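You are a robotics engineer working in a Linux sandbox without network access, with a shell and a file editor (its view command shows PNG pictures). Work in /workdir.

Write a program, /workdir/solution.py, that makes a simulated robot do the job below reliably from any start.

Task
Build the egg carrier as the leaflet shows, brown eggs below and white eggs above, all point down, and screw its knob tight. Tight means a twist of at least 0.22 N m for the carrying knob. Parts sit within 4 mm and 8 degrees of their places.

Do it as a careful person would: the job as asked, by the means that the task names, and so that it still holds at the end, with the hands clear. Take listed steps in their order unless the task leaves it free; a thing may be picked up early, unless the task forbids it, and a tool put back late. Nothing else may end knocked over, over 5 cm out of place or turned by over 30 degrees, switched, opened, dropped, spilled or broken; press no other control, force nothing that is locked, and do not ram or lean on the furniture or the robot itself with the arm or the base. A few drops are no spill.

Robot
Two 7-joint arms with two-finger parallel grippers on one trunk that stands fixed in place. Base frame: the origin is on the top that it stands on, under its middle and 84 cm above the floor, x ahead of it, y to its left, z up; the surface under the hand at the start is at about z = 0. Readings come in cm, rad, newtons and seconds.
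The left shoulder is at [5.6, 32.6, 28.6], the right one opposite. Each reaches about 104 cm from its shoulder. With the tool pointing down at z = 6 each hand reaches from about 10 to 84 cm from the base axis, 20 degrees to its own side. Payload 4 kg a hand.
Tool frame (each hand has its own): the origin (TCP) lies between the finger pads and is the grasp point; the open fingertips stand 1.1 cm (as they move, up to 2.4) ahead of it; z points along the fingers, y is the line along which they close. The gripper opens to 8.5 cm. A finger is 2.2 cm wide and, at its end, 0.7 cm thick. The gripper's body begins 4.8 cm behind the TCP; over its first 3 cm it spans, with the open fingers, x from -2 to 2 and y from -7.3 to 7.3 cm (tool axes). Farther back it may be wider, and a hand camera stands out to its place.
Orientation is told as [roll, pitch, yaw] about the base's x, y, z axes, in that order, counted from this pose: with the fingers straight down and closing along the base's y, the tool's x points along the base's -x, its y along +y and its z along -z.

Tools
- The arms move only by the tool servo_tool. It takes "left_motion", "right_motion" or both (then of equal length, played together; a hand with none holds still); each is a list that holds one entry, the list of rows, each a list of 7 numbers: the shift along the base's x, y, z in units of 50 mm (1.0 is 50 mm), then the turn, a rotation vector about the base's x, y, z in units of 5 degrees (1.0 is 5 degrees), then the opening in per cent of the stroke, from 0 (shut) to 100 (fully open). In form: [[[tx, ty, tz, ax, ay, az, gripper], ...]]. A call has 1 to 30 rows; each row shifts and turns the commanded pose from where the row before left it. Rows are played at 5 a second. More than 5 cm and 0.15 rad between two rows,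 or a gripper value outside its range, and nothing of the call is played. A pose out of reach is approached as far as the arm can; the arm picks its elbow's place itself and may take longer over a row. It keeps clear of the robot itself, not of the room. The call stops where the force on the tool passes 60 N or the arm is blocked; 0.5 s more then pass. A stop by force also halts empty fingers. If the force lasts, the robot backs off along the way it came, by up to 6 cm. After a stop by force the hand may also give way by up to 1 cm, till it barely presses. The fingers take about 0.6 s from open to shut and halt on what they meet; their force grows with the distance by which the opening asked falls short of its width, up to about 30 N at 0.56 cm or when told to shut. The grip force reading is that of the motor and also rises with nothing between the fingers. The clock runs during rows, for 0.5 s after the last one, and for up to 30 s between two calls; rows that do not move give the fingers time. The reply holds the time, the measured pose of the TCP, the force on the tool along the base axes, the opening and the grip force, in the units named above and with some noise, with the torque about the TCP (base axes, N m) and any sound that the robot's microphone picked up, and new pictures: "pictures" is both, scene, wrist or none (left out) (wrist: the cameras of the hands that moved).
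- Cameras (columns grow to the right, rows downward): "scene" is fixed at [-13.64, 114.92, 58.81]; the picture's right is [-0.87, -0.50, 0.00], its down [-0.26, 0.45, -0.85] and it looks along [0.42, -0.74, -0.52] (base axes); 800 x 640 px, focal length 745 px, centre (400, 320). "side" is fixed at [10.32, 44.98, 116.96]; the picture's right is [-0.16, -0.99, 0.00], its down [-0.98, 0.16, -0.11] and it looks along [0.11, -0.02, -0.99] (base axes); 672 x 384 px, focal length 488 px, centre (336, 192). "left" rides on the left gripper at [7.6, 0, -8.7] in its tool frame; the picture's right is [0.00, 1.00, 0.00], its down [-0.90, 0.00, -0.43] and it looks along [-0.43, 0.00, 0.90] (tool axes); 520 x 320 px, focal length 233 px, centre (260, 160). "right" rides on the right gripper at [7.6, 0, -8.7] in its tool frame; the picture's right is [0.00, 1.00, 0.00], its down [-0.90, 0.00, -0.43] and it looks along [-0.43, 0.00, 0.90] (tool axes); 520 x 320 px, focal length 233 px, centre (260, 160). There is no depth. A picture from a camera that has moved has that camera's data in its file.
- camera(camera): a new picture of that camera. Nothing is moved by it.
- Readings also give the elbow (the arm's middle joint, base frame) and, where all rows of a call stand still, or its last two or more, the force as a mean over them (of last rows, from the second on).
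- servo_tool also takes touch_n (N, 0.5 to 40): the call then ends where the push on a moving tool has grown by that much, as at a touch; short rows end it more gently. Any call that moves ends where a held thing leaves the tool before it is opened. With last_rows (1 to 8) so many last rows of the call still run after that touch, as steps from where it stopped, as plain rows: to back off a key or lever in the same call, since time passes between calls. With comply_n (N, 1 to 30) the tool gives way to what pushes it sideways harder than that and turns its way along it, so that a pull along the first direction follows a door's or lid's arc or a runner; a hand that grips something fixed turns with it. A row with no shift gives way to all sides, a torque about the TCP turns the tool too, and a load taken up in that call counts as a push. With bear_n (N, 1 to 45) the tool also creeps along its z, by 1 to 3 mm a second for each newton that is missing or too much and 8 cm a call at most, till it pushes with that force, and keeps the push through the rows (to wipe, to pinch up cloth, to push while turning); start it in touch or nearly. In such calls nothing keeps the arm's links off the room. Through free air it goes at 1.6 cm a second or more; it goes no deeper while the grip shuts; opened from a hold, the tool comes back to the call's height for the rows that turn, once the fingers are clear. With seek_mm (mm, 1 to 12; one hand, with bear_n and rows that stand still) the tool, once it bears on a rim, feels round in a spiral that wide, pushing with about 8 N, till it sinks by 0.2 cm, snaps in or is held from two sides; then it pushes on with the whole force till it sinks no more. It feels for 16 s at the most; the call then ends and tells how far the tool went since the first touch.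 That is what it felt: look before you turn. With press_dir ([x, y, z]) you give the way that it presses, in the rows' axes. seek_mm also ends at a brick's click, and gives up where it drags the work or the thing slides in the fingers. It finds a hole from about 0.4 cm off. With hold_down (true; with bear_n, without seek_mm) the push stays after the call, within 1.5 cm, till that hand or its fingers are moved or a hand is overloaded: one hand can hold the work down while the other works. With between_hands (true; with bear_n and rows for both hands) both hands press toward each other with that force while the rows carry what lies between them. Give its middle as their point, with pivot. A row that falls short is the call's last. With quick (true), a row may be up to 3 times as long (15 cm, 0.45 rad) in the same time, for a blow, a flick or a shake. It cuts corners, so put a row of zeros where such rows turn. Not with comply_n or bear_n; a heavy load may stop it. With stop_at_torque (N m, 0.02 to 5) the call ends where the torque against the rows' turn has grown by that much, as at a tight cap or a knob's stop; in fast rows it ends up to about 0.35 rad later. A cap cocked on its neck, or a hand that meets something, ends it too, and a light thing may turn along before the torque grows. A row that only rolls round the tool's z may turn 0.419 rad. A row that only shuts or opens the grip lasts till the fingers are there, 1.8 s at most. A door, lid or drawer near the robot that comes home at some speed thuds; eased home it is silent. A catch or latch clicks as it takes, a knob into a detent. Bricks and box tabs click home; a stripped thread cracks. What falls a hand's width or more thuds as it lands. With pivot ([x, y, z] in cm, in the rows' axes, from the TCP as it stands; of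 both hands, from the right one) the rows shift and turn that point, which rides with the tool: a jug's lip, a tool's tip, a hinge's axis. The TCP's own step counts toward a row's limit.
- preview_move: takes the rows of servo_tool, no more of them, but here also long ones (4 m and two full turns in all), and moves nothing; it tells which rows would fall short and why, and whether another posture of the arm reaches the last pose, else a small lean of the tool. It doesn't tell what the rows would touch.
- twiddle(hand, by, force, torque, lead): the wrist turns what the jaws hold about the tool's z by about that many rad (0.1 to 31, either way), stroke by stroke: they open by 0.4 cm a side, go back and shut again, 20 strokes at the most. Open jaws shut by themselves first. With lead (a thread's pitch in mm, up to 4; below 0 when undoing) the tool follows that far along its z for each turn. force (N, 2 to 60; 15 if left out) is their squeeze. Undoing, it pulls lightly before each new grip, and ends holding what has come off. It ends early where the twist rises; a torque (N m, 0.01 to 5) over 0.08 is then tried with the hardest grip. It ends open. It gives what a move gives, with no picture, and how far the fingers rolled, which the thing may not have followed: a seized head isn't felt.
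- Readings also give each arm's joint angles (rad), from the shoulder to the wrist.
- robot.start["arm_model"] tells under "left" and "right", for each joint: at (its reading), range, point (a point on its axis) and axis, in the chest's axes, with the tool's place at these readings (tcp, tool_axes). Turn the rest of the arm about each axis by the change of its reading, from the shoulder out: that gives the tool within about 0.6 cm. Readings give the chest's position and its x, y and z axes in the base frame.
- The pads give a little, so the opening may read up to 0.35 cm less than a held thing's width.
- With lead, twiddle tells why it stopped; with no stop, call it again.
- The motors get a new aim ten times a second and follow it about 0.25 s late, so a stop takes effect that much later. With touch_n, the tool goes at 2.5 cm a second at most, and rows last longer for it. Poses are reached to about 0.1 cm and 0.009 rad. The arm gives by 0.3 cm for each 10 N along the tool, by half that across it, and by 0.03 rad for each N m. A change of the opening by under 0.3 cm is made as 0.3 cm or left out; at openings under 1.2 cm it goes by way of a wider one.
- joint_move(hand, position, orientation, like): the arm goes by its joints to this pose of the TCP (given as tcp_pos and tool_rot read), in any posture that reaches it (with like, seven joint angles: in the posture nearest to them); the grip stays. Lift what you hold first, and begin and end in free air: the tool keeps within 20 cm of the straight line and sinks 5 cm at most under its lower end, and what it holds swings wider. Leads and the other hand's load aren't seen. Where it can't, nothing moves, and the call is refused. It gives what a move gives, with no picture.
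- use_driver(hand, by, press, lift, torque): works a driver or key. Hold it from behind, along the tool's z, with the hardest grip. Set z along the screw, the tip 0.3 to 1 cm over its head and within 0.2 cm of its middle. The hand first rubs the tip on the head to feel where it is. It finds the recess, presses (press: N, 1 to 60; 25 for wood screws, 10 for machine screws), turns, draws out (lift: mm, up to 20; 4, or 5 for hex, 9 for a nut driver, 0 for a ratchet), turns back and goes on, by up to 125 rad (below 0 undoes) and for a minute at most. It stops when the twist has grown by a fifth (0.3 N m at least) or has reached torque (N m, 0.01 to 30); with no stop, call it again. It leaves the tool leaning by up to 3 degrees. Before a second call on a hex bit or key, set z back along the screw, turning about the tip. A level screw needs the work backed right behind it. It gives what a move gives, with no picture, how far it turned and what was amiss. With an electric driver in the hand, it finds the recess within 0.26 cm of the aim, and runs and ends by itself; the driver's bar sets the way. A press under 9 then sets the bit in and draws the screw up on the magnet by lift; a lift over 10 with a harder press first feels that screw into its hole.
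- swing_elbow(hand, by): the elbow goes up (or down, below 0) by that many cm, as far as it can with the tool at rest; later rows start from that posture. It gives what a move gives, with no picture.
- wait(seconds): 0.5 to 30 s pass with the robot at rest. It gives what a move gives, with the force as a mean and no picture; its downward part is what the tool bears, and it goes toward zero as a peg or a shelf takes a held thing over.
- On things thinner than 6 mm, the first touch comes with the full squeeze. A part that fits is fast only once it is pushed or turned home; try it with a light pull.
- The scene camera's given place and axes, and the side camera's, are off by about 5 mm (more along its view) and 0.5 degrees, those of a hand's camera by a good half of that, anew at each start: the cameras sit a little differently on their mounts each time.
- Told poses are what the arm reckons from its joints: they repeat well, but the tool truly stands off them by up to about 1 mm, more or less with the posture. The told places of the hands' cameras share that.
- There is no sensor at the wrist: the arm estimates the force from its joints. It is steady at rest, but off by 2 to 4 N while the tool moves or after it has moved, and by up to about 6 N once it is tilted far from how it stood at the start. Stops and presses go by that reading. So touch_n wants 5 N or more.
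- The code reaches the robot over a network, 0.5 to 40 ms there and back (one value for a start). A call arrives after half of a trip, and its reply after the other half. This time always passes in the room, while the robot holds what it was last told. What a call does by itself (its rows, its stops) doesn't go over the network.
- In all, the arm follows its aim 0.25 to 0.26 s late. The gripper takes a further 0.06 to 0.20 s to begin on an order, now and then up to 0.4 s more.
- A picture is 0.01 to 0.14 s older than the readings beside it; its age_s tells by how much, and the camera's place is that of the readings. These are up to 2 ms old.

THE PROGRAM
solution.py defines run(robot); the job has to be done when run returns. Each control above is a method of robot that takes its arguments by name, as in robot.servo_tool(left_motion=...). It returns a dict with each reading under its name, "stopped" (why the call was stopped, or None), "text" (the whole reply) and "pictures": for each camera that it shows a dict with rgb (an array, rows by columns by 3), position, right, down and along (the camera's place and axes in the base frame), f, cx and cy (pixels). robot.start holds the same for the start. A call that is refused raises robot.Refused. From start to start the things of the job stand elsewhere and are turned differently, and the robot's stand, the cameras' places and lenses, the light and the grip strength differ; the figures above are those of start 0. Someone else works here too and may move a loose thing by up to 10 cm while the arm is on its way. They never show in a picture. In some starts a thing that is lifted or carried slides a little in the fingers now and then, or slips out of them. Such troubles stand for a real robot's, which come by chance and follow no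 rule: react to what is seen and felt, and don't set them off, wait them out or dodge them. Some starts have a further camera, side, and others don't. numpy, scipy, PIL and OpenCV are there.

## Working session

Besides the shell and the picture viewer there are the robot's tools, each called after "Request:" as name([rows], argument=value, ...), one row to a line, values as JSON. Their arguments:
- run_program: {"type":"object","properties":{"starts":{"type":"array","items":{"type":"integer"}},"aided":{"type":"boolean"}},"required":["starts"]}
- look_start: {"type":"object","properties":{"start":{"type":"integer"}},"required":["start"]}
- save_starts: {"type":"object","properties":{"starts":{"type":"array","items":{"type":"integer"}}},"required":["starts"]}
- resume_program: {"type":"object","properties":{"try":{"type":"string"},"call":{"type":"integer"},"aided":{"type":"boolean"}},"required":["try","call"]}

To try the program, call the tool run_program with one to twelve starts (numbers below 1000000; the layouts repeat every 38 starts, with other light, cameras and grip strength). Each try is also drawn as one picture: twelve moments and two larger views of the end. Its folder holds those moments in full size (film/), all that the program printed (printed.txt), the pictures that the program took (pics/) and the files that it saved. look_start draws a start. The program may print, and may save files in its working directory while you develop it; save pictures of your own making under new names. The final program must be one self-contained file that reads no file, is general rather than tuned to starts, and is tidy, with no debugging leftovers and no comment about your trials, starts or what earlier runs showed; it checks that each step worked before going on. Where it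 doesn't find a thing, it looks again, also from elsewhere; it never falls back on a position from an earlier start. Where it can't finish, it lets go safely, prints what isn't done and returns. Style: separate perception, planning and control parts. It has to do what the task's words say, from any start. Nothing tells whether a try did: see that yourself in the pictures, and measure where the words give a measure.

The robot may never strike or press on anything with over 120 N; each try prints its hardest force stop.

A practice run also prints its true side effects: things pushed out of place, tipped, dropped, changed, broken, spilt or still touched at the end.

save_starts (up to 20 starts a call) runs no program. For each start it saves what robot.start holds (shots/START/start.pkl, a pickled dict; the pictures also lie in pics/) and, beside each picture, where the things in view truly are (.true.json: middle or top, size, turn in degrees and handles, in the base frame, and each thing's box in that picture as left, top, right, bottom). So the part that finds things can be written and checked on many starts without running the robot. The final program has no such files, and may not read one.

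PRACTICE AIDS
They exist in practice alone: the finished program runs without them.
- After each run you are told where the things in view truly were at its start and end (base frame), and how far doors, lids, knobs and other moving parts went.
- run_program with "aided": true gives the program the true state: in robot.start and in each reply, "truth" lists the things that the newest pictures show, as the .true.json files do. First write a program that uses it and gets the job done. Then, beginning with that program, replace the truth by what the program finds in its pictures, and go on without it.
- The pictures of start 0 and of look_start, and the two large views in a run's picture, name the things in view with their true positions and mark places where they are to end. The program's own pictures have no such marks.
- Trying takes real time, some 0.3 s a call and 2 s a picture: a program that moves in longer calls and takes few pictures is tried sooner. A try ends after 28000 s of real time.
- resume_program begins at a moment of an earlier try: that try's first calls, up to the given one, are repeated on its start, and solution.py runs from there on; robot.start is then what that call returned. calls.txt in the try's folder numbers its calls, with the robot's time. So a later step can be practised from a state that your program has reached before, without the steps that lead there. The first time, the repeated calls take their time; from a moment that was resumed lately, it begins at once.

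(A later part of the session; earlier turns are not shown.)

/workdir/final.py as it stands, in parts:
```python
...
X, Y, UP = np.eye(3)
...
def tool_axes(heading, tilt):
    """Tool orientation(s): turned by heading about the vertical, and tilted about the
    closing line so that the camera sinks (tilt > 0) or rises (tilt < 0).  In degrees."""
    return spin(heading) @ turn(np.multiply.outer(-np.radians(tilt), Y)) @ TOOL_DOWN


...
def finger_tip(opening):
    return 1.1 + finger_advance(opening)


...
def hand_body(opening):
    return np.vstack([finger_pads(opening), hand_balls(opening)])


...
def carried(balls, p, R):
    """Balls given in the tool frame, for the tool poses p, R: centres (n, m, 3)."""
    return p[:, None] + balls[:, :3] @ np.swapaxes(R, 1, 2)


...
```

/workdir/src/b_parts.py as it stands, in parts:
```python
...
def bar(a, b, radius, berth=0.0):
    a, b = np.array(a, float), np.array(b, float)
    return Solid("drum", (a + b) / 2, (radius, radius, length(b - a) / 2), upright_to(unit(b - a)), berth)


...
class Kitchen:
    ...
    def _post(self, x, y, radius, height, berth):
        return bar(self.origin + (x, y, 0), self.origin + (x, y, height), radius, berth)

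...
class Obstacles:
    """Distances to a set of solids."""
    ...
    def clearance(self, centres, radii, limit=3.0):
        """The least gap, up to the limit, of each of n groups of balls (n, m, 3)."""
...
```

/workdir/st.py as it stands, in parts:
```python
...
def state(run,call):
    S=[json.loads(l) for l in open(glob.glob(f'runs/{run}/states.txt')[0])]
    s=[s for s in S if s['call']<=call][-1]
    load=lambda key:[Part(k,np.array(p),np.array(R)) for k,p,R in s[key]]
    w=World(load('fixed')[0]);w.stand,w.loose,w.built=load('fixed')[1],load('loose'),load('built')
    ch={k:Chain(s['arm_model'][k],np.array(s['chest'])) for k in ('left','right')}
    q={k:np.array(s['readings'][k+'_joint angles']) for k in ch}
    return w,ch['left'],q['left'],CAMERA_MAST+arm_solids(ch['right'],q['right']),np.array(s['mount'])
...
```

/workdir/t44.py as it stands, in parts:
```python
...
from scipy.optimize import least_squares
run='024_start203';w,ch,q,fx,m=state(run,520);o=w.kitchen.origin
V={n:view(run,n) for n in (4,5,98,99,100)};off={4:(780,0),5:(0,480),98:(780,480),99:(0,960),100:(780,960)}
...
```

```bash
cd /workdir && cat > t45.py <<'EOF'
from st import *
run='024_start203';w,ch,q,fx,m=state(run,520);k=[p for p in w.loose if p.kind=='knob'][0]
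K=w.kitchen
K.clutter[3:4]=[K._post(23.8,-67.2,5.35,5,0.0),K._post(23.8,-67.2,4.85,5,0.0)][:1]+[bar(K.origin+(23.8,-67.2,5),K.origin+(23.8,-67.2,10),5.8,0),bar(K.origin+(23.8,-67.2,10),K.origin+(23.8,-67.2,15.6),6.3,0)]
K.clutter=[replace(s,berth=0) for s in K.clutter]
room=Obstacles(K.clutter)
for name,op,z0 in (('head',4.9,1.3),('neck',3.2,2.8)):
  for tilt in (15,30,37.5,45,60):
    out=[]
    for heading in range(0,360,15):
      for sg in (1,-1):
        R=tool_axes(heading,sg*tilt);p=k.p*(1,1,0)+z0*UP-(finger_tip(op-1.3)-.9)*R[:,2]
        B=hand_body(op);L=np.arange(0,8.6,.5)
        g=room.clearance(carried(B,p+L[:,None]*UP,np.tile(R,(len(L),1,1))),B[:,3])
        L2=np.arange(0,12,.5)
        g2=room.clearance(carried(B,p-L2[:,None]*R[:,2],np.tile(R,(len(L2),1,1))),B[:,3])
        out.append((g.min(),g[0],g2.min(),heading,sg))
    print(name,tilt,np.round(max(out),2))
EOF
python t45.py; cat src/h_hand.py src/i_job.py
```

```text
head 15 [ -0.3   0.2   0.2 315.    1. ]
head 30 [  0.19   0.8    0.8  315.     1.  ]
head 37.5 [  0.1    0.81   0.81 315.     1.  ]
head 45 [  0.25   1.08   1.08 330.     1.  ]
head 60 [  0.51   1.46   1.46 150.    -1.  ]
neck 15 [  0.03   0.34   0.34 315.     1.  ]
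neck 30 [  0.43   1.38   1.38 315.     1.  ]
neck 37.5 [  0.68   0.7    0.7  330.     1.  ]
neck 45 [  0.69   1.09   1.09 330.     1.  ]
neck 60 [  0.78   1.73   1.73 150.    -1.  ]
# =============================================================================
# Control: picking up and putting down
# =============================================================================

TIGHT, KNOB_TORQUE = 0.3, 0.45      # N m: the least twist that counts, and the one asked for
KNOB_LEAD = 1.25                    # mm a turn
POST_SHOULDER = 1.8                 # the post widens this far under its top


class Handler:
    """Picks parts up and puts them down.  stroke is the grasp to which the hand has come down, if any."""

    def __init__(self, rig, scout):
        self.rig, self.scout, self.arm = rig, scout, rig.arm
        self.stroke = None

    def withdraw(self):
        """Goes straight up to where the hand came down from; an empty hand opens first."""
        arm, grasp = self.arm, self.stroke
        if grasp:
            if arm.held is None and arm.asked < grasp.opening - 0.3:
                arm.fingers(grasp.opening)
            for _ in range(3):
                if arm.line(arm.aim[0] * (1, 1, 0) + (grasp.p[2] + grasp.rise) * UP, step=1.5):
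                    break
            self.stroke = None

    def pick(self, part, grasps):
        """Lifts a loose part by one of the grasps.  Tells whether the arm got to one."""
        if not self._take_hold(part, grasps):
            return False
        self.withdraw()
        return True

    def put(self, target):
        """Sets the held part down in the target pose.  Tells whether it let go of it there."""
        self.stroke = grasp = self._hover(target)
        if grasp is None:
            return False
        self.arm.line(grasp.p + (grasp.rise - 0.7) * UP, grasp.R, step=0.7)
        done = self._thread(grasp, target) if self.rig.world.on_post(target) else self._set_down(grasp, target)
        if done:
            self.arm.release(grasp.opening)
            self.rig.views = []
        self.withdraw()
        return done

    def put_aside(self):
        """Sets the held part down where it can be taken anew, and returns its pose there."""
        arm = self.arm
        stage = self.rig.planner(arm.held.moved(arm.p, arm.R)).refuge(Grips.of(arm.held, arm.width))
        log('  aside', stage and tell(stage))  # DEV
        if stage and self.put(stage):
            return stage
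        raise Lost(self._put_anywhere())

    def tighten(self, knob):
        """Screws down the knob that stands on the post's thread.  Tells whether it got tight."""
        arm = self.arm
        if not self._take_hold(knob, self.rig.planner(knob).from_above()):
            return False
        arm.lower(0.25, 0.25, step=0.15, touch=6)
        log('  knob on', arm.p - knob.p)  # DEV
        tight = any(arm.twiddle(12.5, KNOB_TORQUE, KNOB_LEAD) >= TIGHT for _ in range(6))
        self.withdraw()
        return tight

    def turn_back(self, tier):
        """Turns a plate to the leaflet's direction by one of its eggs, which stays in its hole."""
        for egg in tier[1:]:
            if self._take_hold(egg, self.rig.planner(egg).in_place()):
                self.rig.world.built.append(egg)
                self._turn_round_post(tier, -tier[0].hole_turn)
                self.arm.release(self.stroke.opening)
                self.withdraw()
                return

    def _take_hold(self, part, grasps):
        """Comes down on a part and grips it.  Tells whether the arm got to one of the grasps."""
        rig, arm, world = self.rig, self.arm, self.rig.world
        number = rig.travel(grasp.q for grasp in grasps)
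        if number is None:
            return False
        planned, view = replace(part), rig.snap()
        if part in world.riding_on(world.tray):
            self.scout.follow(world.tray, [view])
        seen = locate(part, view, rig.room(part), world)
        if self.scout.drop_stale([other for other in world.loose if other is not part and length(other.p - part.p) < 11], [view]):
            raise Lost(part.p)
        world.forget(part)
        if seen is None:
            raise Lost(part.p)
        self.stroke = grasp = grasps[number].following(planned, seen)
        arm.asked = grasp.opening
        arm.line(grasp.p + (grasp.rise - 1) * UP, grasp.R)
        if arm.lower(grasp.rise - 1, 2.5, step=0.35) > 0.2:
            raise Lost(part.p)
        still = locate(seen, rig.snap(), rig.room(), world)
        if still is None or not alike(still, seen) or not arm.grip(seen, grasp.width):
            log('  MISSED', arm.width)  # DEV
            raise Lost(seen.p)
        log('  gripped', arm.width, 'tool lean', angle(arm.R[:, 2], -UP), 'q', arm.q)  # DEV
        arm.held, rig.views = squeezed(seen.seen_from(arm.p, arm.R), not part.is_egg), []
        return True

    def _put_anywhere(self):
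        """Sets the held part down on a free spot, however it lies in the fingers.  Returns the spot."""
        rig, arm = self.rig, self.arm
        spot = rig.planner(arm.held).free_spots()[0]
        R = tool_axes(*grid(np.arange(0, 360, 30), np.arange(-60, 61, 15)))
        depth = -(carried(arm.body(), 0 * R[:, 0], R)[..., 2] - arm.body()[:, 3]).min(1)
        p = spot - (R @ arm.held.p) * (1, 1, 0) + (LOW_LAYER + 1.5 + depth[:, None]) * UP
        askew = np.abs(angle(R @ arm.held.axis, UP) - EGG_LYING * arm.held.is_egg)
        rig.travel(good_postures(rig.space(arm), arm.q, p, R, depth + R[:, 2] @ arm.held.p + askew / 30, arm.body()))
        lowest = (carried(arm.body(), arm.p[None], arm.R[None])[0, :, 2] - arm.body()[:, 3]).min()
        drop = lowest - rig.world.floor(arm.p)
        self.stroke = Grasp(arm.p - drop * UP, arm.R, arm.q, drop, arm.width, arm.width + 1.5)
        arm.lower(drop + 1.0, 2.5)
        arm.release(self.stroke.opening)
        self.withdraw()
        return arm.p

    def _see_held(self, view):
        """Notes how the held part lies in the fingers.  Tells whether the picture shows that."""
        arm = self.arm
        held = in_hand(arm.held, arm.p, arm.R, view, self.rig.world.room())
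        arm.held = held or arm.held
        return held is not None

    def _hover(self, target):
        """Brings the held part over the target.  Returns the grasp that sets it there, or None."""
        rig, arm, world = self.rig, self.arm, self.rig.world
        for _ in range(4):
            grasps = list(rig.planner(target).reach(target, Grips.of(arm.held, arm.width), True).grasps())
            number = rig.travel(grasp.q for grasp in grasps)
            if number is None:
                log('  no grasp at target', len(grasps))  # DEV
                return None
            planned, view = grasps[number], rig.snap()
            goal = arm.held.moved(planned.p, planned.R)
            if not self._see_held(view) or (world.in_carrier(target) and not self.scout.sees_stand(view)):
                return None
            if world.over_plate(target):
                tier = world.tier()
                world.turn_round_post(tier + [target, goal], turn_on_post(tier, [view], [rig.room(part) for part in tier]))
            grasp = planned.following(arm.held.moved(planned.p, planned.R), goal, with_holes=bool(target.shape.hole_ring))
            if grasp.near(planned):
                break
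        log('  hover tool lean', angle(grasp.R[:, 2], -UP), 'q', arm.q)  # DEV
        return grasp

    def _set_down(self, grasp, target):
        """Lowers the part into a hole or onto the mat.  An egg turns its plate to the leaflet's direction."""
        arm, world = self.arm, self.rig.world
        left = arm.lower(arm.aim[0][2] - grasp.p[2], 1.3, step=0.2, touch=6)
        if not world.over_plate(target):
            return left < 1.0
        if left < 0.35:
            self._turn_round_post(world.tier() + [target], -world.tier()[0].hole_turn)
        return left < 0.35

    def _turn_round_post(self, parts, degrees):
        """Turns the hand, and these parts with it, round the post, as far as the arm has room for that."""
        rig, arm = self.rig, self.arm
        space = Space(arm.chain, rig.world.solids(rig.world.built + [rig.world.stand]) + rig.fixtures(arm))
        (p, R), post, q, poses = arm.aim, rig.world.stand.p, arm.q[None], []
        steps = round(abs(degrees) / 1.5)
        for Q in spin(np.arange(1, steps + 1) * degrees / max(steps, 1)) if steps else ():
            pose = post + Q @ (p - post), Q @ R
            q, gap, slack = space.follow(q, [pose])
            if min(gap[0], space.hand_gap(pose[0][None], pose[1][None], hand_body(arm.width))[0]) < 0.4 or slack[0] < 0.03:
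                break
            poses.append(pose)
        if poses:
            arm.play(poses, touch_n=8)
            log('  turned', degrees, 'got', np.degrees(turn_between(R, arm.aim[1])[2]))  # DEV
            rig.world.turn_round_post(parts, np.degrees(turn_between(R, arm.aim[1])[2]))

    def _enter(self, height):
        """Lowers the held part onto the post till the tool is at that height, feeling for the hole where
        it sticks.  A tool that has strayed far in that has the part beside the post."""
        arm, start = self.arm, self.arm.p
        for _ in range(3):
            if arm.p[2] < height + 0.1 or arm.lower(arm.aim[0][2] - height, 4.0, touch=6) < 0.1:
                return True
            arm.seek()
            if length((arm.p - start)[:2]) > 0.75:
                log('  STRAYED', arm.p - start)  # DEV
                return False
        return arm.p[2] < height + 0.1

    def _thread(self, grasp, target):
        """Slides the part down the post onto the stack, its holes in the leaflet's direction."""
        arm, seat = self.arm, grasp.p[2]
        if not self._enter(seat + max(grasp.rise - OVER_POST - POST_SHOULDER - 0.5, 0.22)):
            return False
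        if arm.p[2] > seat + 0.8:
            arm.line(arm.aim[0] * (1, 1, 0) + (seat + 0.6) * UP, step=0.8, comply_n=3)
        held = arm.held.moved(arm.p, arm.R)
        on_post = Part(held.kind, target.p * (1, 1, 0) + held.p * UP, upright_to(held.axis).T @ held.R)
        part = as_built(on_post, [self.rig.snap()], self.rig.world.room())
        if part:
            seat = arm.p[2] - np.clip(part.p[2] - target.p[2], -0.3, 2.0)
            if target.shape.hole_ring:
                self._turn_round_post([], -part.hole_turn)
        left = arm.lower(arm.aim[0][2] - seat + 0.8, 2.5, step=0.15, touch=6)
        log('  seated', left - 0.8, 'tool off plan', arm.p - grasp.p)  # DEV
        return 0 < left < 1.35
# =============================================================================
# The job
# =============================================================================

class Job:
    """Goes through the leaflet's steps, and checks each before the next."""

    ATTEMPTS = 10

    def __init__(self, robot):
        self.rig = Rig(robot)
        self.scout = Scout(self.rig)
        self.handler = Handler(self.rig, self.scout)

    @property
    def world(self):
        return self.rig.world

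    def build(self):
        if RESUME: restore(self)  # DEV
        else:  # DEV
            self.scout.survey()  # DEV
        #KEEP self.scout.survey()
        for kind, _ in groupby(BILL):
            if RESUME and resumed_past(self, kind): continue  # DEV
            if kind.endswith("egg"):
                self.fill_plate(kind)
            elif kind == "knob":
                self.screw_on()
            else:
                self.place(self.world.next_on_post(kind))
        self.rig.look_round(self.world.built[-3:], 26, 2)  # DEV
        for part in self.world.built: as_built(part, self.rig.views, self.rig.room(part))  # DEV
        self.rig.rest(self.rig.arm)

    def fill_plate(self, kind):
        """Puts an egg in each hole of the uppermost plate, till all of them are seen to sit well."""
        world, plate = self.world, self.world.tier()[0]
        order = self.rig.planner(Part(kind, plate.p)).hole_order(plate)
        for rounds_left in (3, 2, 1, 0):
            for hole in order:
                goal = Part(kind, plate.holes()[hole] + EGG_SEAT * UP)
                if all(length(part.p - goal.p) > 2 for part in world.built):
                    self.place(goal)
            for egg, seen in self.scout.inspect_tier():
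                log('  FAULT', egg.p, seen and tell(seen))  # DEV
                world.forget(egg)
                if seen and rounds_left and self.rig.planner(seen).transfer(egg)[0]:
                    world.loose.append(seen)
                elif seen:
                    print(f"A {kind} seems to sit askew, and can't be set right.")
                    world.built.append(egg)
            if len(world.tier()) == 1 + len(order):
                if abs(plate.hole_turn) < (2.0 if rounds_left else 4.0):
                    return
                self._turn_back(world.tier())
        raise Stuck(f"the {kind}s don't all sit well")

    def _turn_back(self, tier):
        log('== TURN BACK', tier[0].hole_turn)  # DEV
        with suppress(Lost):
            self.handler.turn_back(tier)
        self.handler.withdraw()
        self.world.built += [egg for egg in tier if egg not in self.world.built]

    def screw_on(self):
        """Stands the knob on the post's thread, and turns it down till it is tight on its seat."""
        knob = self.world.next_on_post("knob").shifted(KNOB_THREAD * UP)
        self.place(knob)
        for _ in range(3):
            try:
                if self.handler.tighten(knob) and self._confirm(self.world.next_on_post("knob")):
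                    return
                break
            except Lost:
                log('  LOST knob')  # DEV
                self.handler.withdraw()
                self.world.forget(knob)
                if not self._confirm(knob):
                    self.place(knob)
        self.world.forget(knob)
        raise Stuck("the knob isn't tight on its seat")

    def place(self, goal):
        """Gets a part into its place in the carrier, whatever happens to it on the way."""
        for _ in range(self.ATTEMPTS):
            log('== PLACE', goal.kind, goal.p); checkpoint(self)  # DEV
            try:
                if self._move_toward(goal) and self._confirm(goal):
                    return
            except Lost as loss:
                log('  LOST', loss.place)  # DEV
                self.handler.withdraw()
                if length((loss.place - goal.p)[:2]) < 4 and self.world.missing(goal.kind) and self._confirm(goal):
                    return
                self.scout.find(BILL, loss.place)
        raise Stuck(f"a {goal.kind} couldn't be put in its place")

    def _candidates(self, goal):
        """The loose parts that could go to the goal: one that is there already, then those that stand
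        upright, the ones outside the tray first."""
        world = self.world
        return sorted((part for part in world.loose if part.kind == goal.kind),
                      key=lambda part: (length(part.p - goal.p) > 2, part.lean > 15,
                                        world.floor(part.p) > MAT_TOP, length(part.p - goal.p)))

    def _move_toward(self, goal):
        """Takes a part to the goal, or to a stage on its way there.  Tells whether it went to the goal."""
        if not self._candidates(goal):
            self.scout.find([goal.kind])
        if not self._candidates(goal):
            raise Stuck(f"a {goal.kind} wasn't found")
        for part in self._candidates(goal):
            if part.lean > 3 and not self.world.over_plate(part):
                self.scout.examine(part)
            grasps, target = self.rig.planner(part).transfer(goal)
            log('  take', tell(part), len(grasps), 'to', 'goal' if target is goal else tell(target))  # DEV
            if self.handler.pick(part, grasps):
                break
        else:
            raise Stuck(f"no {goal.kind} can be reached")
        if not any(self.handler.put(target) for _ in range(2)):
            target = self.handler.put_aside()
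            goal.take_pose(goal.shifted(self.scout.recheck_stand()))
        if target is not goal:
            self.world.loose.append(target)
            if target.lean <= 3:
                self.scout.examine(target)
        return target is goal

    def _confirm(self, goal):
        """Looks whether the part is in its place, from other sides too if need be, and counts it in if
        so.  A plate's turn and its eggs' lean are judged later, when it is full."""
        rig, room = self.rig, self.rig.room()
        for look in (lambda: [rig.snap()], lambda: rig.look_round([goal], 16 + goal.shape.radius, 2) or rig.views):
            seen = as_built(goal, look(), room)
            if seen and abs(seen.p[2] - goal.p[2]) < (0.7 if goal.is_egg else 0.33):
                if goal.kind != "lid" or sits_well(seen, goal, 0.7):
                    self.world.built.append(goal)
                    return True
        if seen:
            self.world.loose.append(seen)
        else:
            self.scout.find([goal.kind], goal.p)
        return False

    def give_up(self, reason):
        """Lets go of what the hand holds, clears the work, and tells what is left to do."""
        rig = self.rig
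        for step in (self.handler.withdraw, lambda: rig.arm.held and self.handler.put_aside(), lambda: rig.rest(rig.arm)):
            with suppress(Lost, rig.robot.Refused):
                if self.world:
                    step()
        left = BILL[len(self.world.built):] if self.world else BILL
        print(f"Not finished: {reason}.  Still to be put in: {', '.join(left)}.")


def run(robot):
    if RESUME: robot.start.setdefault('arm_model', RESUME['arm_model']); robot.start.setdefault('chest position', RESUME['chest']); [robot.start.setdefault(k, v) for k, v in RESUME['readings'].items()]  # DEV
    job = Job(robot)
    try:
        job.build()
    except Exception as reason:     # whatever ends the work, the hand has to let go safely
        import traceback; traceback.print_exc()  # DEV
        job.give_up(reason)
```

```bash
cd /workdir && cat src/f_arm.py src/g_rig.py
```

```text
# =============================================================================
# Control: one arm
# =============================================================================

EGG_SQUEEZE = 0.4       # an egg is held by asking for this much less than its width


class Lost(Exception):
    """A part isn't where it was thought to be, or has left the hand, near the given place."""

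    def __init__(self, place):
        super().__init__("a part was lost from sight")
        self.place = place


class Stuck(Exception):
    """The job cannot go on."""


def leg(start, end, step):
    """Tool poses on the straight way from one pose to another, at most step cm apart."""
    (p, R), (next_p, next_R) = start, end
    twist = turn_between(R, next_R)
    rows = int(max(length(next_p - p) / step, length(twist) / min(0.1, 0.15 * step))) + 1
    return [(p + t * (next_p - p), turn(t * twist) @ R) for t in np.arange(1, rows + 1) / rows]


class Arm:
    """One arm: its readings and its moves.  aim is the commanded pose of the tool, asked the commanded
    opening, and held the part in the fingers, in the tool frame."""

    def __init__(self, robot, side):
        self.robot, self.side = robot, side
        self.chain = Chain(robot.start["arm_model"][side], np.array(robot.start["chest position"]))
        self.mount, self.held = np.zeros(6), None
        self._note(robot.start)
        self.asked = self.width

    def _note(self, reply, aim=None):
        """Takes in a reply, and tells whether the tool got to the aim."""
        side = self.side
        CLOCK[:2] = reply["time_s"], CLOCK[1] + (reply is not self.robot.start)  # DEV
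        self.q, self.p = np.array(reply[f"{side}_joint angles"]), np.array(reply[f"{side}_tcp_pos"])
        self.R = Rotation.from_euler("xyz", reply[f"{side}_tool_rot"]).as_matrix() @ TOOL_DOWN
        self.width, self.torque = reply[f"{side}_gripper_width"], np.array(reply[f"{side}_torque"])
        self.stopped = reply.get("stopped")
        extras(reply)  # DEV
        there = bool(aim) and not self.stopped and length(self.p - aim[0]) < 0.4 and length(turn_between(self.R, aim[1])) < 0.04
        self.aim = aim if there else (self.p, self.R)
        if not there and reply is not self.robot.start: log('    arm', self.p, aim and self.p - aim[0], 'F', reply[f"{side}_force"], 'T', self.torque, 'w', self.width, '|', str(self.stopped).replace('(left hand): the force on the tool changed by as much as was asked; the commanded pose now lies on the row\'s line', 'touch')[:130], ' '.join(l for l in reply['text'].split('\n') if l.startswith(('fingers', 'strokes'))))  # DEV
        if self.held is not None and not self._feels_something():
            self._check_hold()
        return there

    def _feels_something(self):
        return self.width > self.asked + 0.12

    def _check_hold(self):
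        """The fingers have closed in: shuts them a little more, to tell a part that slid from one that is gone."""
        part, self.held, stopped = self.held, None, self.stopped
        log('  loose in hand', self.width, self.asked, stopped)  # DEV
        if self.asked > 0.3:
            self.fingers(self.asked - 0.3)
        if not self._feels_something():
            log('  SLIPPED', self.p, self.width)  # DEV
            raise Lost(self.p)
        self.held, self.stopped = part, stopped

    def body(self):
        """The balls of the hand and of what it holds."""
        balls = hand_body(self.width)
        return balls if self.held is None else np.vstack([balls, self.held.balls()])

    def solids(self):
        return arm_solids(self.chain, self.q)

    def picture(self):
        reply = self.robot.camera(camera=self.side)
        TRUTH[:] = reply.get('truth') or []; CLOCK[1] += 1; CLOCK[2] += 1  # DEV
        return reply["pictures"][self.side]

    def play(self, poses, **options):
        """Moves the tool through the poses, one a row.  Tells whether it got to the last; a call
        that gives way or bears down has no such goal."""
        for first in range(0, len(poses), 30):
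            rows, (p, R) = [], self.aim
            for next_p, next_R in poses[first:first + 30]:
                step = np.hstack([(next_p - p) / 5, np.degrees(turn_between(R, next_R)) / 5])
                rows.append([*step.tolist(), float(np.clip(100 * self.asked / 8.5, 0, 100))])
                p, R = next_p, next_R
            reply = self.robot.servo_tool(**{f"{self.side}_motion": [rows]}, **options)
            if not self._note(reply, None if {"comply_n", "bear_n"} & set(options) else (p, R)):
                return False
        return True

    def line(self, p, R=None, step=2.0, **options):
        """Moves the tool straight to a pose, by at most step cm a row."""
        return self.play(leg(self.aim, (p, self.aim[1] if R is None else R), step), **options)

    def lower(self, drop, slow, step=0.25, touch=7):
        """Goes down by the drop, the last stretch slowly, till it is stopped twice at one height by a
        touch.  Returns how much of the way is left."""
        end, R = self.aim[0] - drop * UP, self.aim[1]
        left = np.inf
        for _ in range(4):
            brake = end + np.clip(self.aim[0][2] - end[2], 0, slow) * UP, R
            if self.play(leg(self.aim, brake, 0.5) + leg(brake, (end, R), step), touch_n=touch):
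                return 0.0
            before, left = left, self.p[2] - end[2]
            if before - left < 0.15 or left < 0.1:
                break
        return left

    def seek(self):
        """Feels round on a rim for the hole, and pushes on down into it."""
        self.play([self.aim] * 2, bear_n=8, seek_mm=4, press_dir=[0, 0, -1])

    def fingers(self, opening):
        self.asked = opening
        self.play([self.aim])

    def grip(self, part, width):
        """Shuts the fingers on a part, lightly on an egg.  Tells whether they met it at about that width."""
        self.fingers(width - EGG_SQUEEZE if part.is_egg else 0.0)
        while part.is_egg and self.width < self.asked + 0.22 and self.asked > part.shape.grip[0] - 0.35:
            self.fingers(self.asked - 0.3)
        return self._feels_something() and part.shape.grip[0] - 0.5 < self.width < width + 0.4

    def release(self, opening):
        self.held = None
        self.fingers(opening)

    def twiddle(self, by, torque, lead):
        """Turns what lies between the fingers, stroke by stroke; they end open.  Returns the twist
        that stopped it, or 0."""
        self.held = None
        self._note(self.robot.twiddle(hand=self.side, by=by, force=20, torque=torque, lead=lead))
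        self.asked, reason = self.width, self.stopped or ""
        if "rose to the torque" in reason:
            return torque
        slip = re.search(r"at about ([\d.]+) N m", reason)
        return float(slip[1]) if slip else 0.0

    def swing(self, q):
        """Goes to a posture by the joints.  Tells whether the tool got to its pose."""
        (p,), (R,), _, _ = self.chain.frames(q)
        was = dict(call=CLOCK[1] + 1, side=self.side, a=self.q.tolist(), b=q.tolist(), t=CLOCK[0], held=self.held and self.held.kind)  # DEV
        reply = self.robot.joint_move(hand=self.side, position=p.tolist(), like=q.tolist(),
                                      orientation=Rotation.from_matrix(R @ TOOL_DOWN).as_euler("xyz").tolist())
        print(json.dumps(dict(was, got=reply[f"{self.side}_joint angles"], dt=reply['time_s'] - was['t'], cpu=time.process_time(), stopped=reply['stopped'])), file=open('moves.txt', 'a'))  # DEV
        return self._note(reply, (p, R))
# =============================================================================
# Control: the robot in the scene
# =============================================================================

LONGEST_SWING = 0.5     # rad, of any joint in one call


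class Rig:
    """The two arms in the scene: the left one looks and works, the right one stands aside.  views
    are the pictures taken since a part last moved."""

    def __init__(self, robot):
        self.robot = robot
        self.arm, self.idle = Arm(robot, "left"), Arm(robot, "right")
        self.world, self.views = None, []

    def fixtures(self, arm):
        return CAMERA_MAST + (self.idle if arm is self.arm else self.arm).solids()

    def space(self, arm):
        """Where an arm may travel: clear of all that is known, and above all that may lie about."""
        origin = self.world.kitchen.origin
        height = LOW_LAYER if self.world.stand else MAT_TOP + POST_LENGTH + 1.5
        layer = box(origin + (-35, -70, -5), origin + (45, 33, height))
        return Space(arm.chain, self.world.solids() + self.fixtures(arm) + [layer], shyness=1.7)

    def planner(self, part):
        return Planner(self.world, self.arm.chain, self.arm.q, self.fixtures(self.arm), part)

    def room(self, *without):
        """What may hide the given parts from the hand camera."""
        held = [] if self.arm.held is None else self.arm.held.moved(self.arm.p, self.arm.R).solids()
        return Obstacles(self.world.solids(without) + held)

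    def travel(self, postures, arm=None):
        """Takes an arm to the first of the postures that it can get to.  Returns its number, or None."""
        arm = arm or self.arm
        space = self.space(arm)
        for number, q in enumerate(postures):
            for _ in range(4):
                before, way = arm.q, route(space, arm.body(), arm.q, q)
                if way is not None and all(self._swing(arm, space, stop) for stop in way):
                    return number
                log('  no way', way and len(way), arm.q, q)  # DEV
                if arm.stopped or joint_distance(arm.q, before) < 0.02:
                    break
        return None

    def _swing(self, arm, space, goal):
        """One straight joint motion, in pieces so short that the robot has no cause for a way of its
        own.  Each piece has to be still free from where the elbow has settled."""
        pieces = 1 + int(np.abs(goal - arm.q).max() / LONGEST_SWING)
        for q in np.linspace(arm.q, goal, pieces + 1)[1:]:
            gaps = space.gaps_along(arm.q, q, arm.body())
            if gaps.min() < min(gaps[0], gaps[-1], 0.4) - 0.3:
                log('    way closed', gaps.min(), gaps[0], gaps[-1])  # DEV
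                return False
            try:
                if not arm.swing(q):
                    return False
            except self.robot.Refused:
                log('    refused', arm.q, q)  # DEV
                if not self._glide(arm, space, q):
                    return False
        return True

    @staticmethod
    def _glide(arm, space, q):
        """A piece that the robot refuses to make by the joints is made by the tool's poses."""
        poses = list(zip(*arm.chain.frames(np.linspace(arm.q, q, 2 * len(joint_line(arm.q, q)))[1:])[:2]))
        _, gap, slack = space.follow(arm.q[None], [(p[None], R[None]) for p, R in poses])
        return gap[0] > 0.6 and slack[0] > 0.03 and arm.play(poses)

    def rest(self, arm):
        return self.travel(plan_rest(self.space(arm), arm.q, arm.body()), arm) is not None

    def snap(self):
        arm = self.arm
        view = View(arm.picture(), arm.mount, self.fixtures(arm) + arm.solids()[:-2], arm.width)
        self.views = self.views[-23:] + [view]
        print(json.dumps(dict(n=CLOCK[2], call=CLOCK[1], q=arm.q.tolist(), p=arm.p.tolist(), R=arm.R.tolist(), width=arm.width, held=arm.held and (arm.held.kind, arm.held.p.tolist(), arm.held.R.tolist()), truth=[(t['name'], t['centre'], t['tilt'], t['yaw']) for t in TRUTH])), file=open('snaps.txt', 'a'))  # DEV
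        return view

    def look_at(self, targets, distance, times=1, steepest=90):
        """Takes pictures of the target points from about that far, each from a new side."""
        arm, views = self.arm, []
        room = Obstacles(self.world.solids() + self.fixtures(arm) + column(arm.chain))
        for _ in range(times):
            postures = plan_look(self.space(arm), arm.q, arm.body(), room, targets, distance, steepest, self.views)
            if self.travel(postures) is not None:
                views.append(self.snap())
        return views

    def look_round(self, parts, distance, times, steepest=60):
        """Takes pictures of the parts from several sides."""
        sides = np.vstack([circle(1.0, 0.35, 6), UP])
        points = np.vstack([part.p + (min(part.shape.radius, 5) + 0.3) * sides * (1, 1, 0) + part.drop() * sides * UP for part in parts])
        return self.look_at(points, distance, times, steepest)


class Scout:
    """Looks for parts, and keeps the rig's world true to what it sees."""

    def __init__(self, rig):
        self.rig = rig

    def survey(self):
        """Finds the tray, the stand and the loose parts, and learns how the hand camera sits."""
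        rig = self.rig
        rig.world = World(self._first_sight())
        rig.rest(rig.idle)
        for _ in range(3):
            self._sweep()
            if self._find_fixtures():
                break
        else:
            raise Stuck("the tray or the stand wasn't found")
        world = rig.world
        calibrate(world, rig.views, FAR_REACHES)
        rig.look_at(world.stand.at(np.vstack([circle(5.0, 0.6, 6), [(0, 0, 8), (0, 0, 14), (0, 0, 19)]])), 24, 2)
        for group in SEARCH_GROUPS:
            self._search(group)
            calibrate(world, rig.views, (0.4, 0.25, 0.15))
        log('mount', rig.arm.mount * (1, 1, 1, 57, 57, 57), 'missing', [k for k in set(BILL) if world.missing(k)])  # DEV
        for part in world.parts(): log('   ', tell(part), support(part, rig.views, world.room(part)))  # DEV

    def _first_sight(self):
        """Roughly where the tray is, from the pictures at the start or, with the hand moved, from new ones."""
        rig, finds = self.rig, []
        pictures = rig.robot.start["pictures"]
        for aside in (12, -24, 12):
            views = [View(picture, np.zeros(6)) for picture in pictures.values()]
            finds += [(support(tray, [view], Obstacles([])), tray) for view in views for tray in [find_tray(view)] if tray]
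            log('tray', [(round(float(s), 2), t.p) for s, t in finds])  # DEV
            if any(score > 0.3 for score, _ in finds):
                break
            rig.arm.line(rig.arm.p + aside * Y - 3 * X, touch_n=10)
            pictures = rig.robot.camera(camera="scene")["pictures"]
        if not finds:
            raise Stuck("the egg tray wasn't found")
        return max(finds, key=lambda find: find[0])[1]

    def _sweep(self):
        """Looks over the whole counter, there and back."""
        world = self.rig.world
        spots = world.spots(4.0) + 2 * UP
        for middle in (-4, -26, -50, -72, -72, -50, -26, -4):
            self.rig.look_at(spots[np.abs(spots[:, 1] - world.tray.p[1] - middle) < 15], 33)

    def _find_fixtures(self):
        rig, room = self.rig, Obstacles([])
        tray = best_place("tray", rig.views, room, patch(rig.world.tray.p * (1, 1, 0) + MAT_TOP * UP, 5.6, 0.7))
        if tray:
            rig.world = world = World(tray)
            stand = best_place("stand", rig.views, world.room(), patch(world.kitchen.origin + MAT_TOP * UP, 7, 0.7))
            log('fixtures', tray.p, support(tray, rig.views, room), stand and (stand.p, support(stand, rig.views, world.room())))  # DEV
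            world.stand = stand if stand and support(stand, rig.views, world.room()) > 0.2 else None
        return rig.world.stand is not None

    def _search(self, group, area=None):
        """Finds the group's missing parts in the views, with closer looks at what is in doubt."""
        rig = self.rig
        if any(map(rig.world.missing, group[0])):
            for doubt in detect(group, rig.views, rig.world, area)[:3]:
                if rig.world.missing(doubt.kind):
                    log('doubt', tell(doubt), support(doubt, rig.views, rig.world.room()))  # DEV
                    close = rig.look_round([doubt], 18 + doubt.shape.radius, 3)
                    detect(group, close or rig.views, rig.world, (doubt.p, 3.0), lenience=0.08)

    def find(self, kinds, near=None):
        """Looks for the missing parts of these kinds: round a place, if one is given, then everywhere."""
        rig, world = self.rig, self.rig.world
        rig.views = []
        for area in ([] if near is None else [(near, 13.0), (near, 22.0)]) + [None, None]:
            if not any(map(world.missing, kinds)):
                break
            if area:
                spots = world.spots(3.0, area) + 2 * UP
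                if not len(spots) or not rig.look_at(spots, 13 + area[1], 3):
                    continue
            else:
                self._sweep()
            self.follow(world.tray, rig.views, far=True)
            self.drop_stale(world.loose, rig.views)
            known = list(world.loose)  # DEV
            for group in SEARCH_GROUPS:
                self._search(group, area)
            log('found', area and area[1], [tell(part) for part in world.loose if part not in known], 'missing', [k for k in set(BILL) if world.missing(k)])  # DEV

    def follow(self, base, views, far=False):
        """Notes where the views show the tray or the stand to be, with all that rides on it."""
        group = self.rig.world.riding_on(base)
        solids = self.rig.room(*group).solids
        for part, pose in zip(group, slid(group, views, solids) or far and moved_away(group, views, solids) or ()):
            part.take_pose(pose)

    def sees_stand(self, view):
        """Whether the picture leaves it likely that the stand is still in its place."""
        group = self.rig.world.riding_on(self.rig.world.stand)
        log('  stand', group_presence(group, [view], self.rig.room(*group).solids))  # DEV
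        return group_presence(group, [view], self.rig.room(*group).solids) > LIKELY

    def recheck_stand(self):
        """Measures the stand's place anew, from above its post's height.  Returns how far it has moved."""
        rig, world = self.rig, self.rig.world
        stand, before, world.stand = world.stand, world.stand.p, None
        try:
            views = rig.look_at(stand.at(np.vstack([circle(11.0, 0.6, 8), circle(5.0, 10.0, 4)])), 34, 3)
        finally:
            world.stand = stand
        if views:
            self.follow(stand, views, far=True)
        return stand.p - before

    def drop_stale(self, parts, views):
        """Forgets those of the parts that the views show to be gone, and returns them."""
        gone = [part for part in parts if presence(part, views, self.rig.room(part), 1.0) < GONE]
        for part in gone:
            log('  GONE', tell(part), presence(part, views, self.rig.room(part), 1.0))  # DEV
            self.rig.world.forget(part)
        return gone

    def examine(self, part):
        """Measures a loose part anew, from close by."""
        rig, room = self.rig, self.rig.room(part)
        views = rig.look_round([part], 16 + part.shape.radius, 3)
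        if views:
            seen = measure(part, views, room, rig.world)
            log('  examined', tell(seen), 'was', part.p, part.lean, 'presence', presence(seen, views, room), 'misfit', misfit(seen, views, room))  # DEV
            if presence(seen, views, room) < THERE:
                rig.world.forget(part)
                raise Lost(part.p)
            part.take_pose(seen)

    def inspect_tier(self):
        """Looks at the uppermost plate's eggs from several sides, and closer at those in doubt.
        Returns each one that doesn't sit well, with how it was seen: None if it is gone."""
        rig, world = self.rig, self.rig.world
        tier = world.tier()
        views = rig.look_round(tier[1:], 21, 4, steepest=40) or rig.views
        world.turn_round_post(tier, turn_on_post(tier, views, [rig.room(part) for part in tier]))

        def faults(share):
            eggs = in_holes(tier, views, [rig.room(part) for part in tier])
            return [(egg, seen) for egg, seen in zip(tier[1:], eggs) if not sits_well(seen, egg, share)]

        doubtful = faults(0.9)
        for egg, _ in doubtful:
            views = views + rig.look_round([egg], 17, 3, steepest=35)
        return doubtful and faults(1.05)
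```

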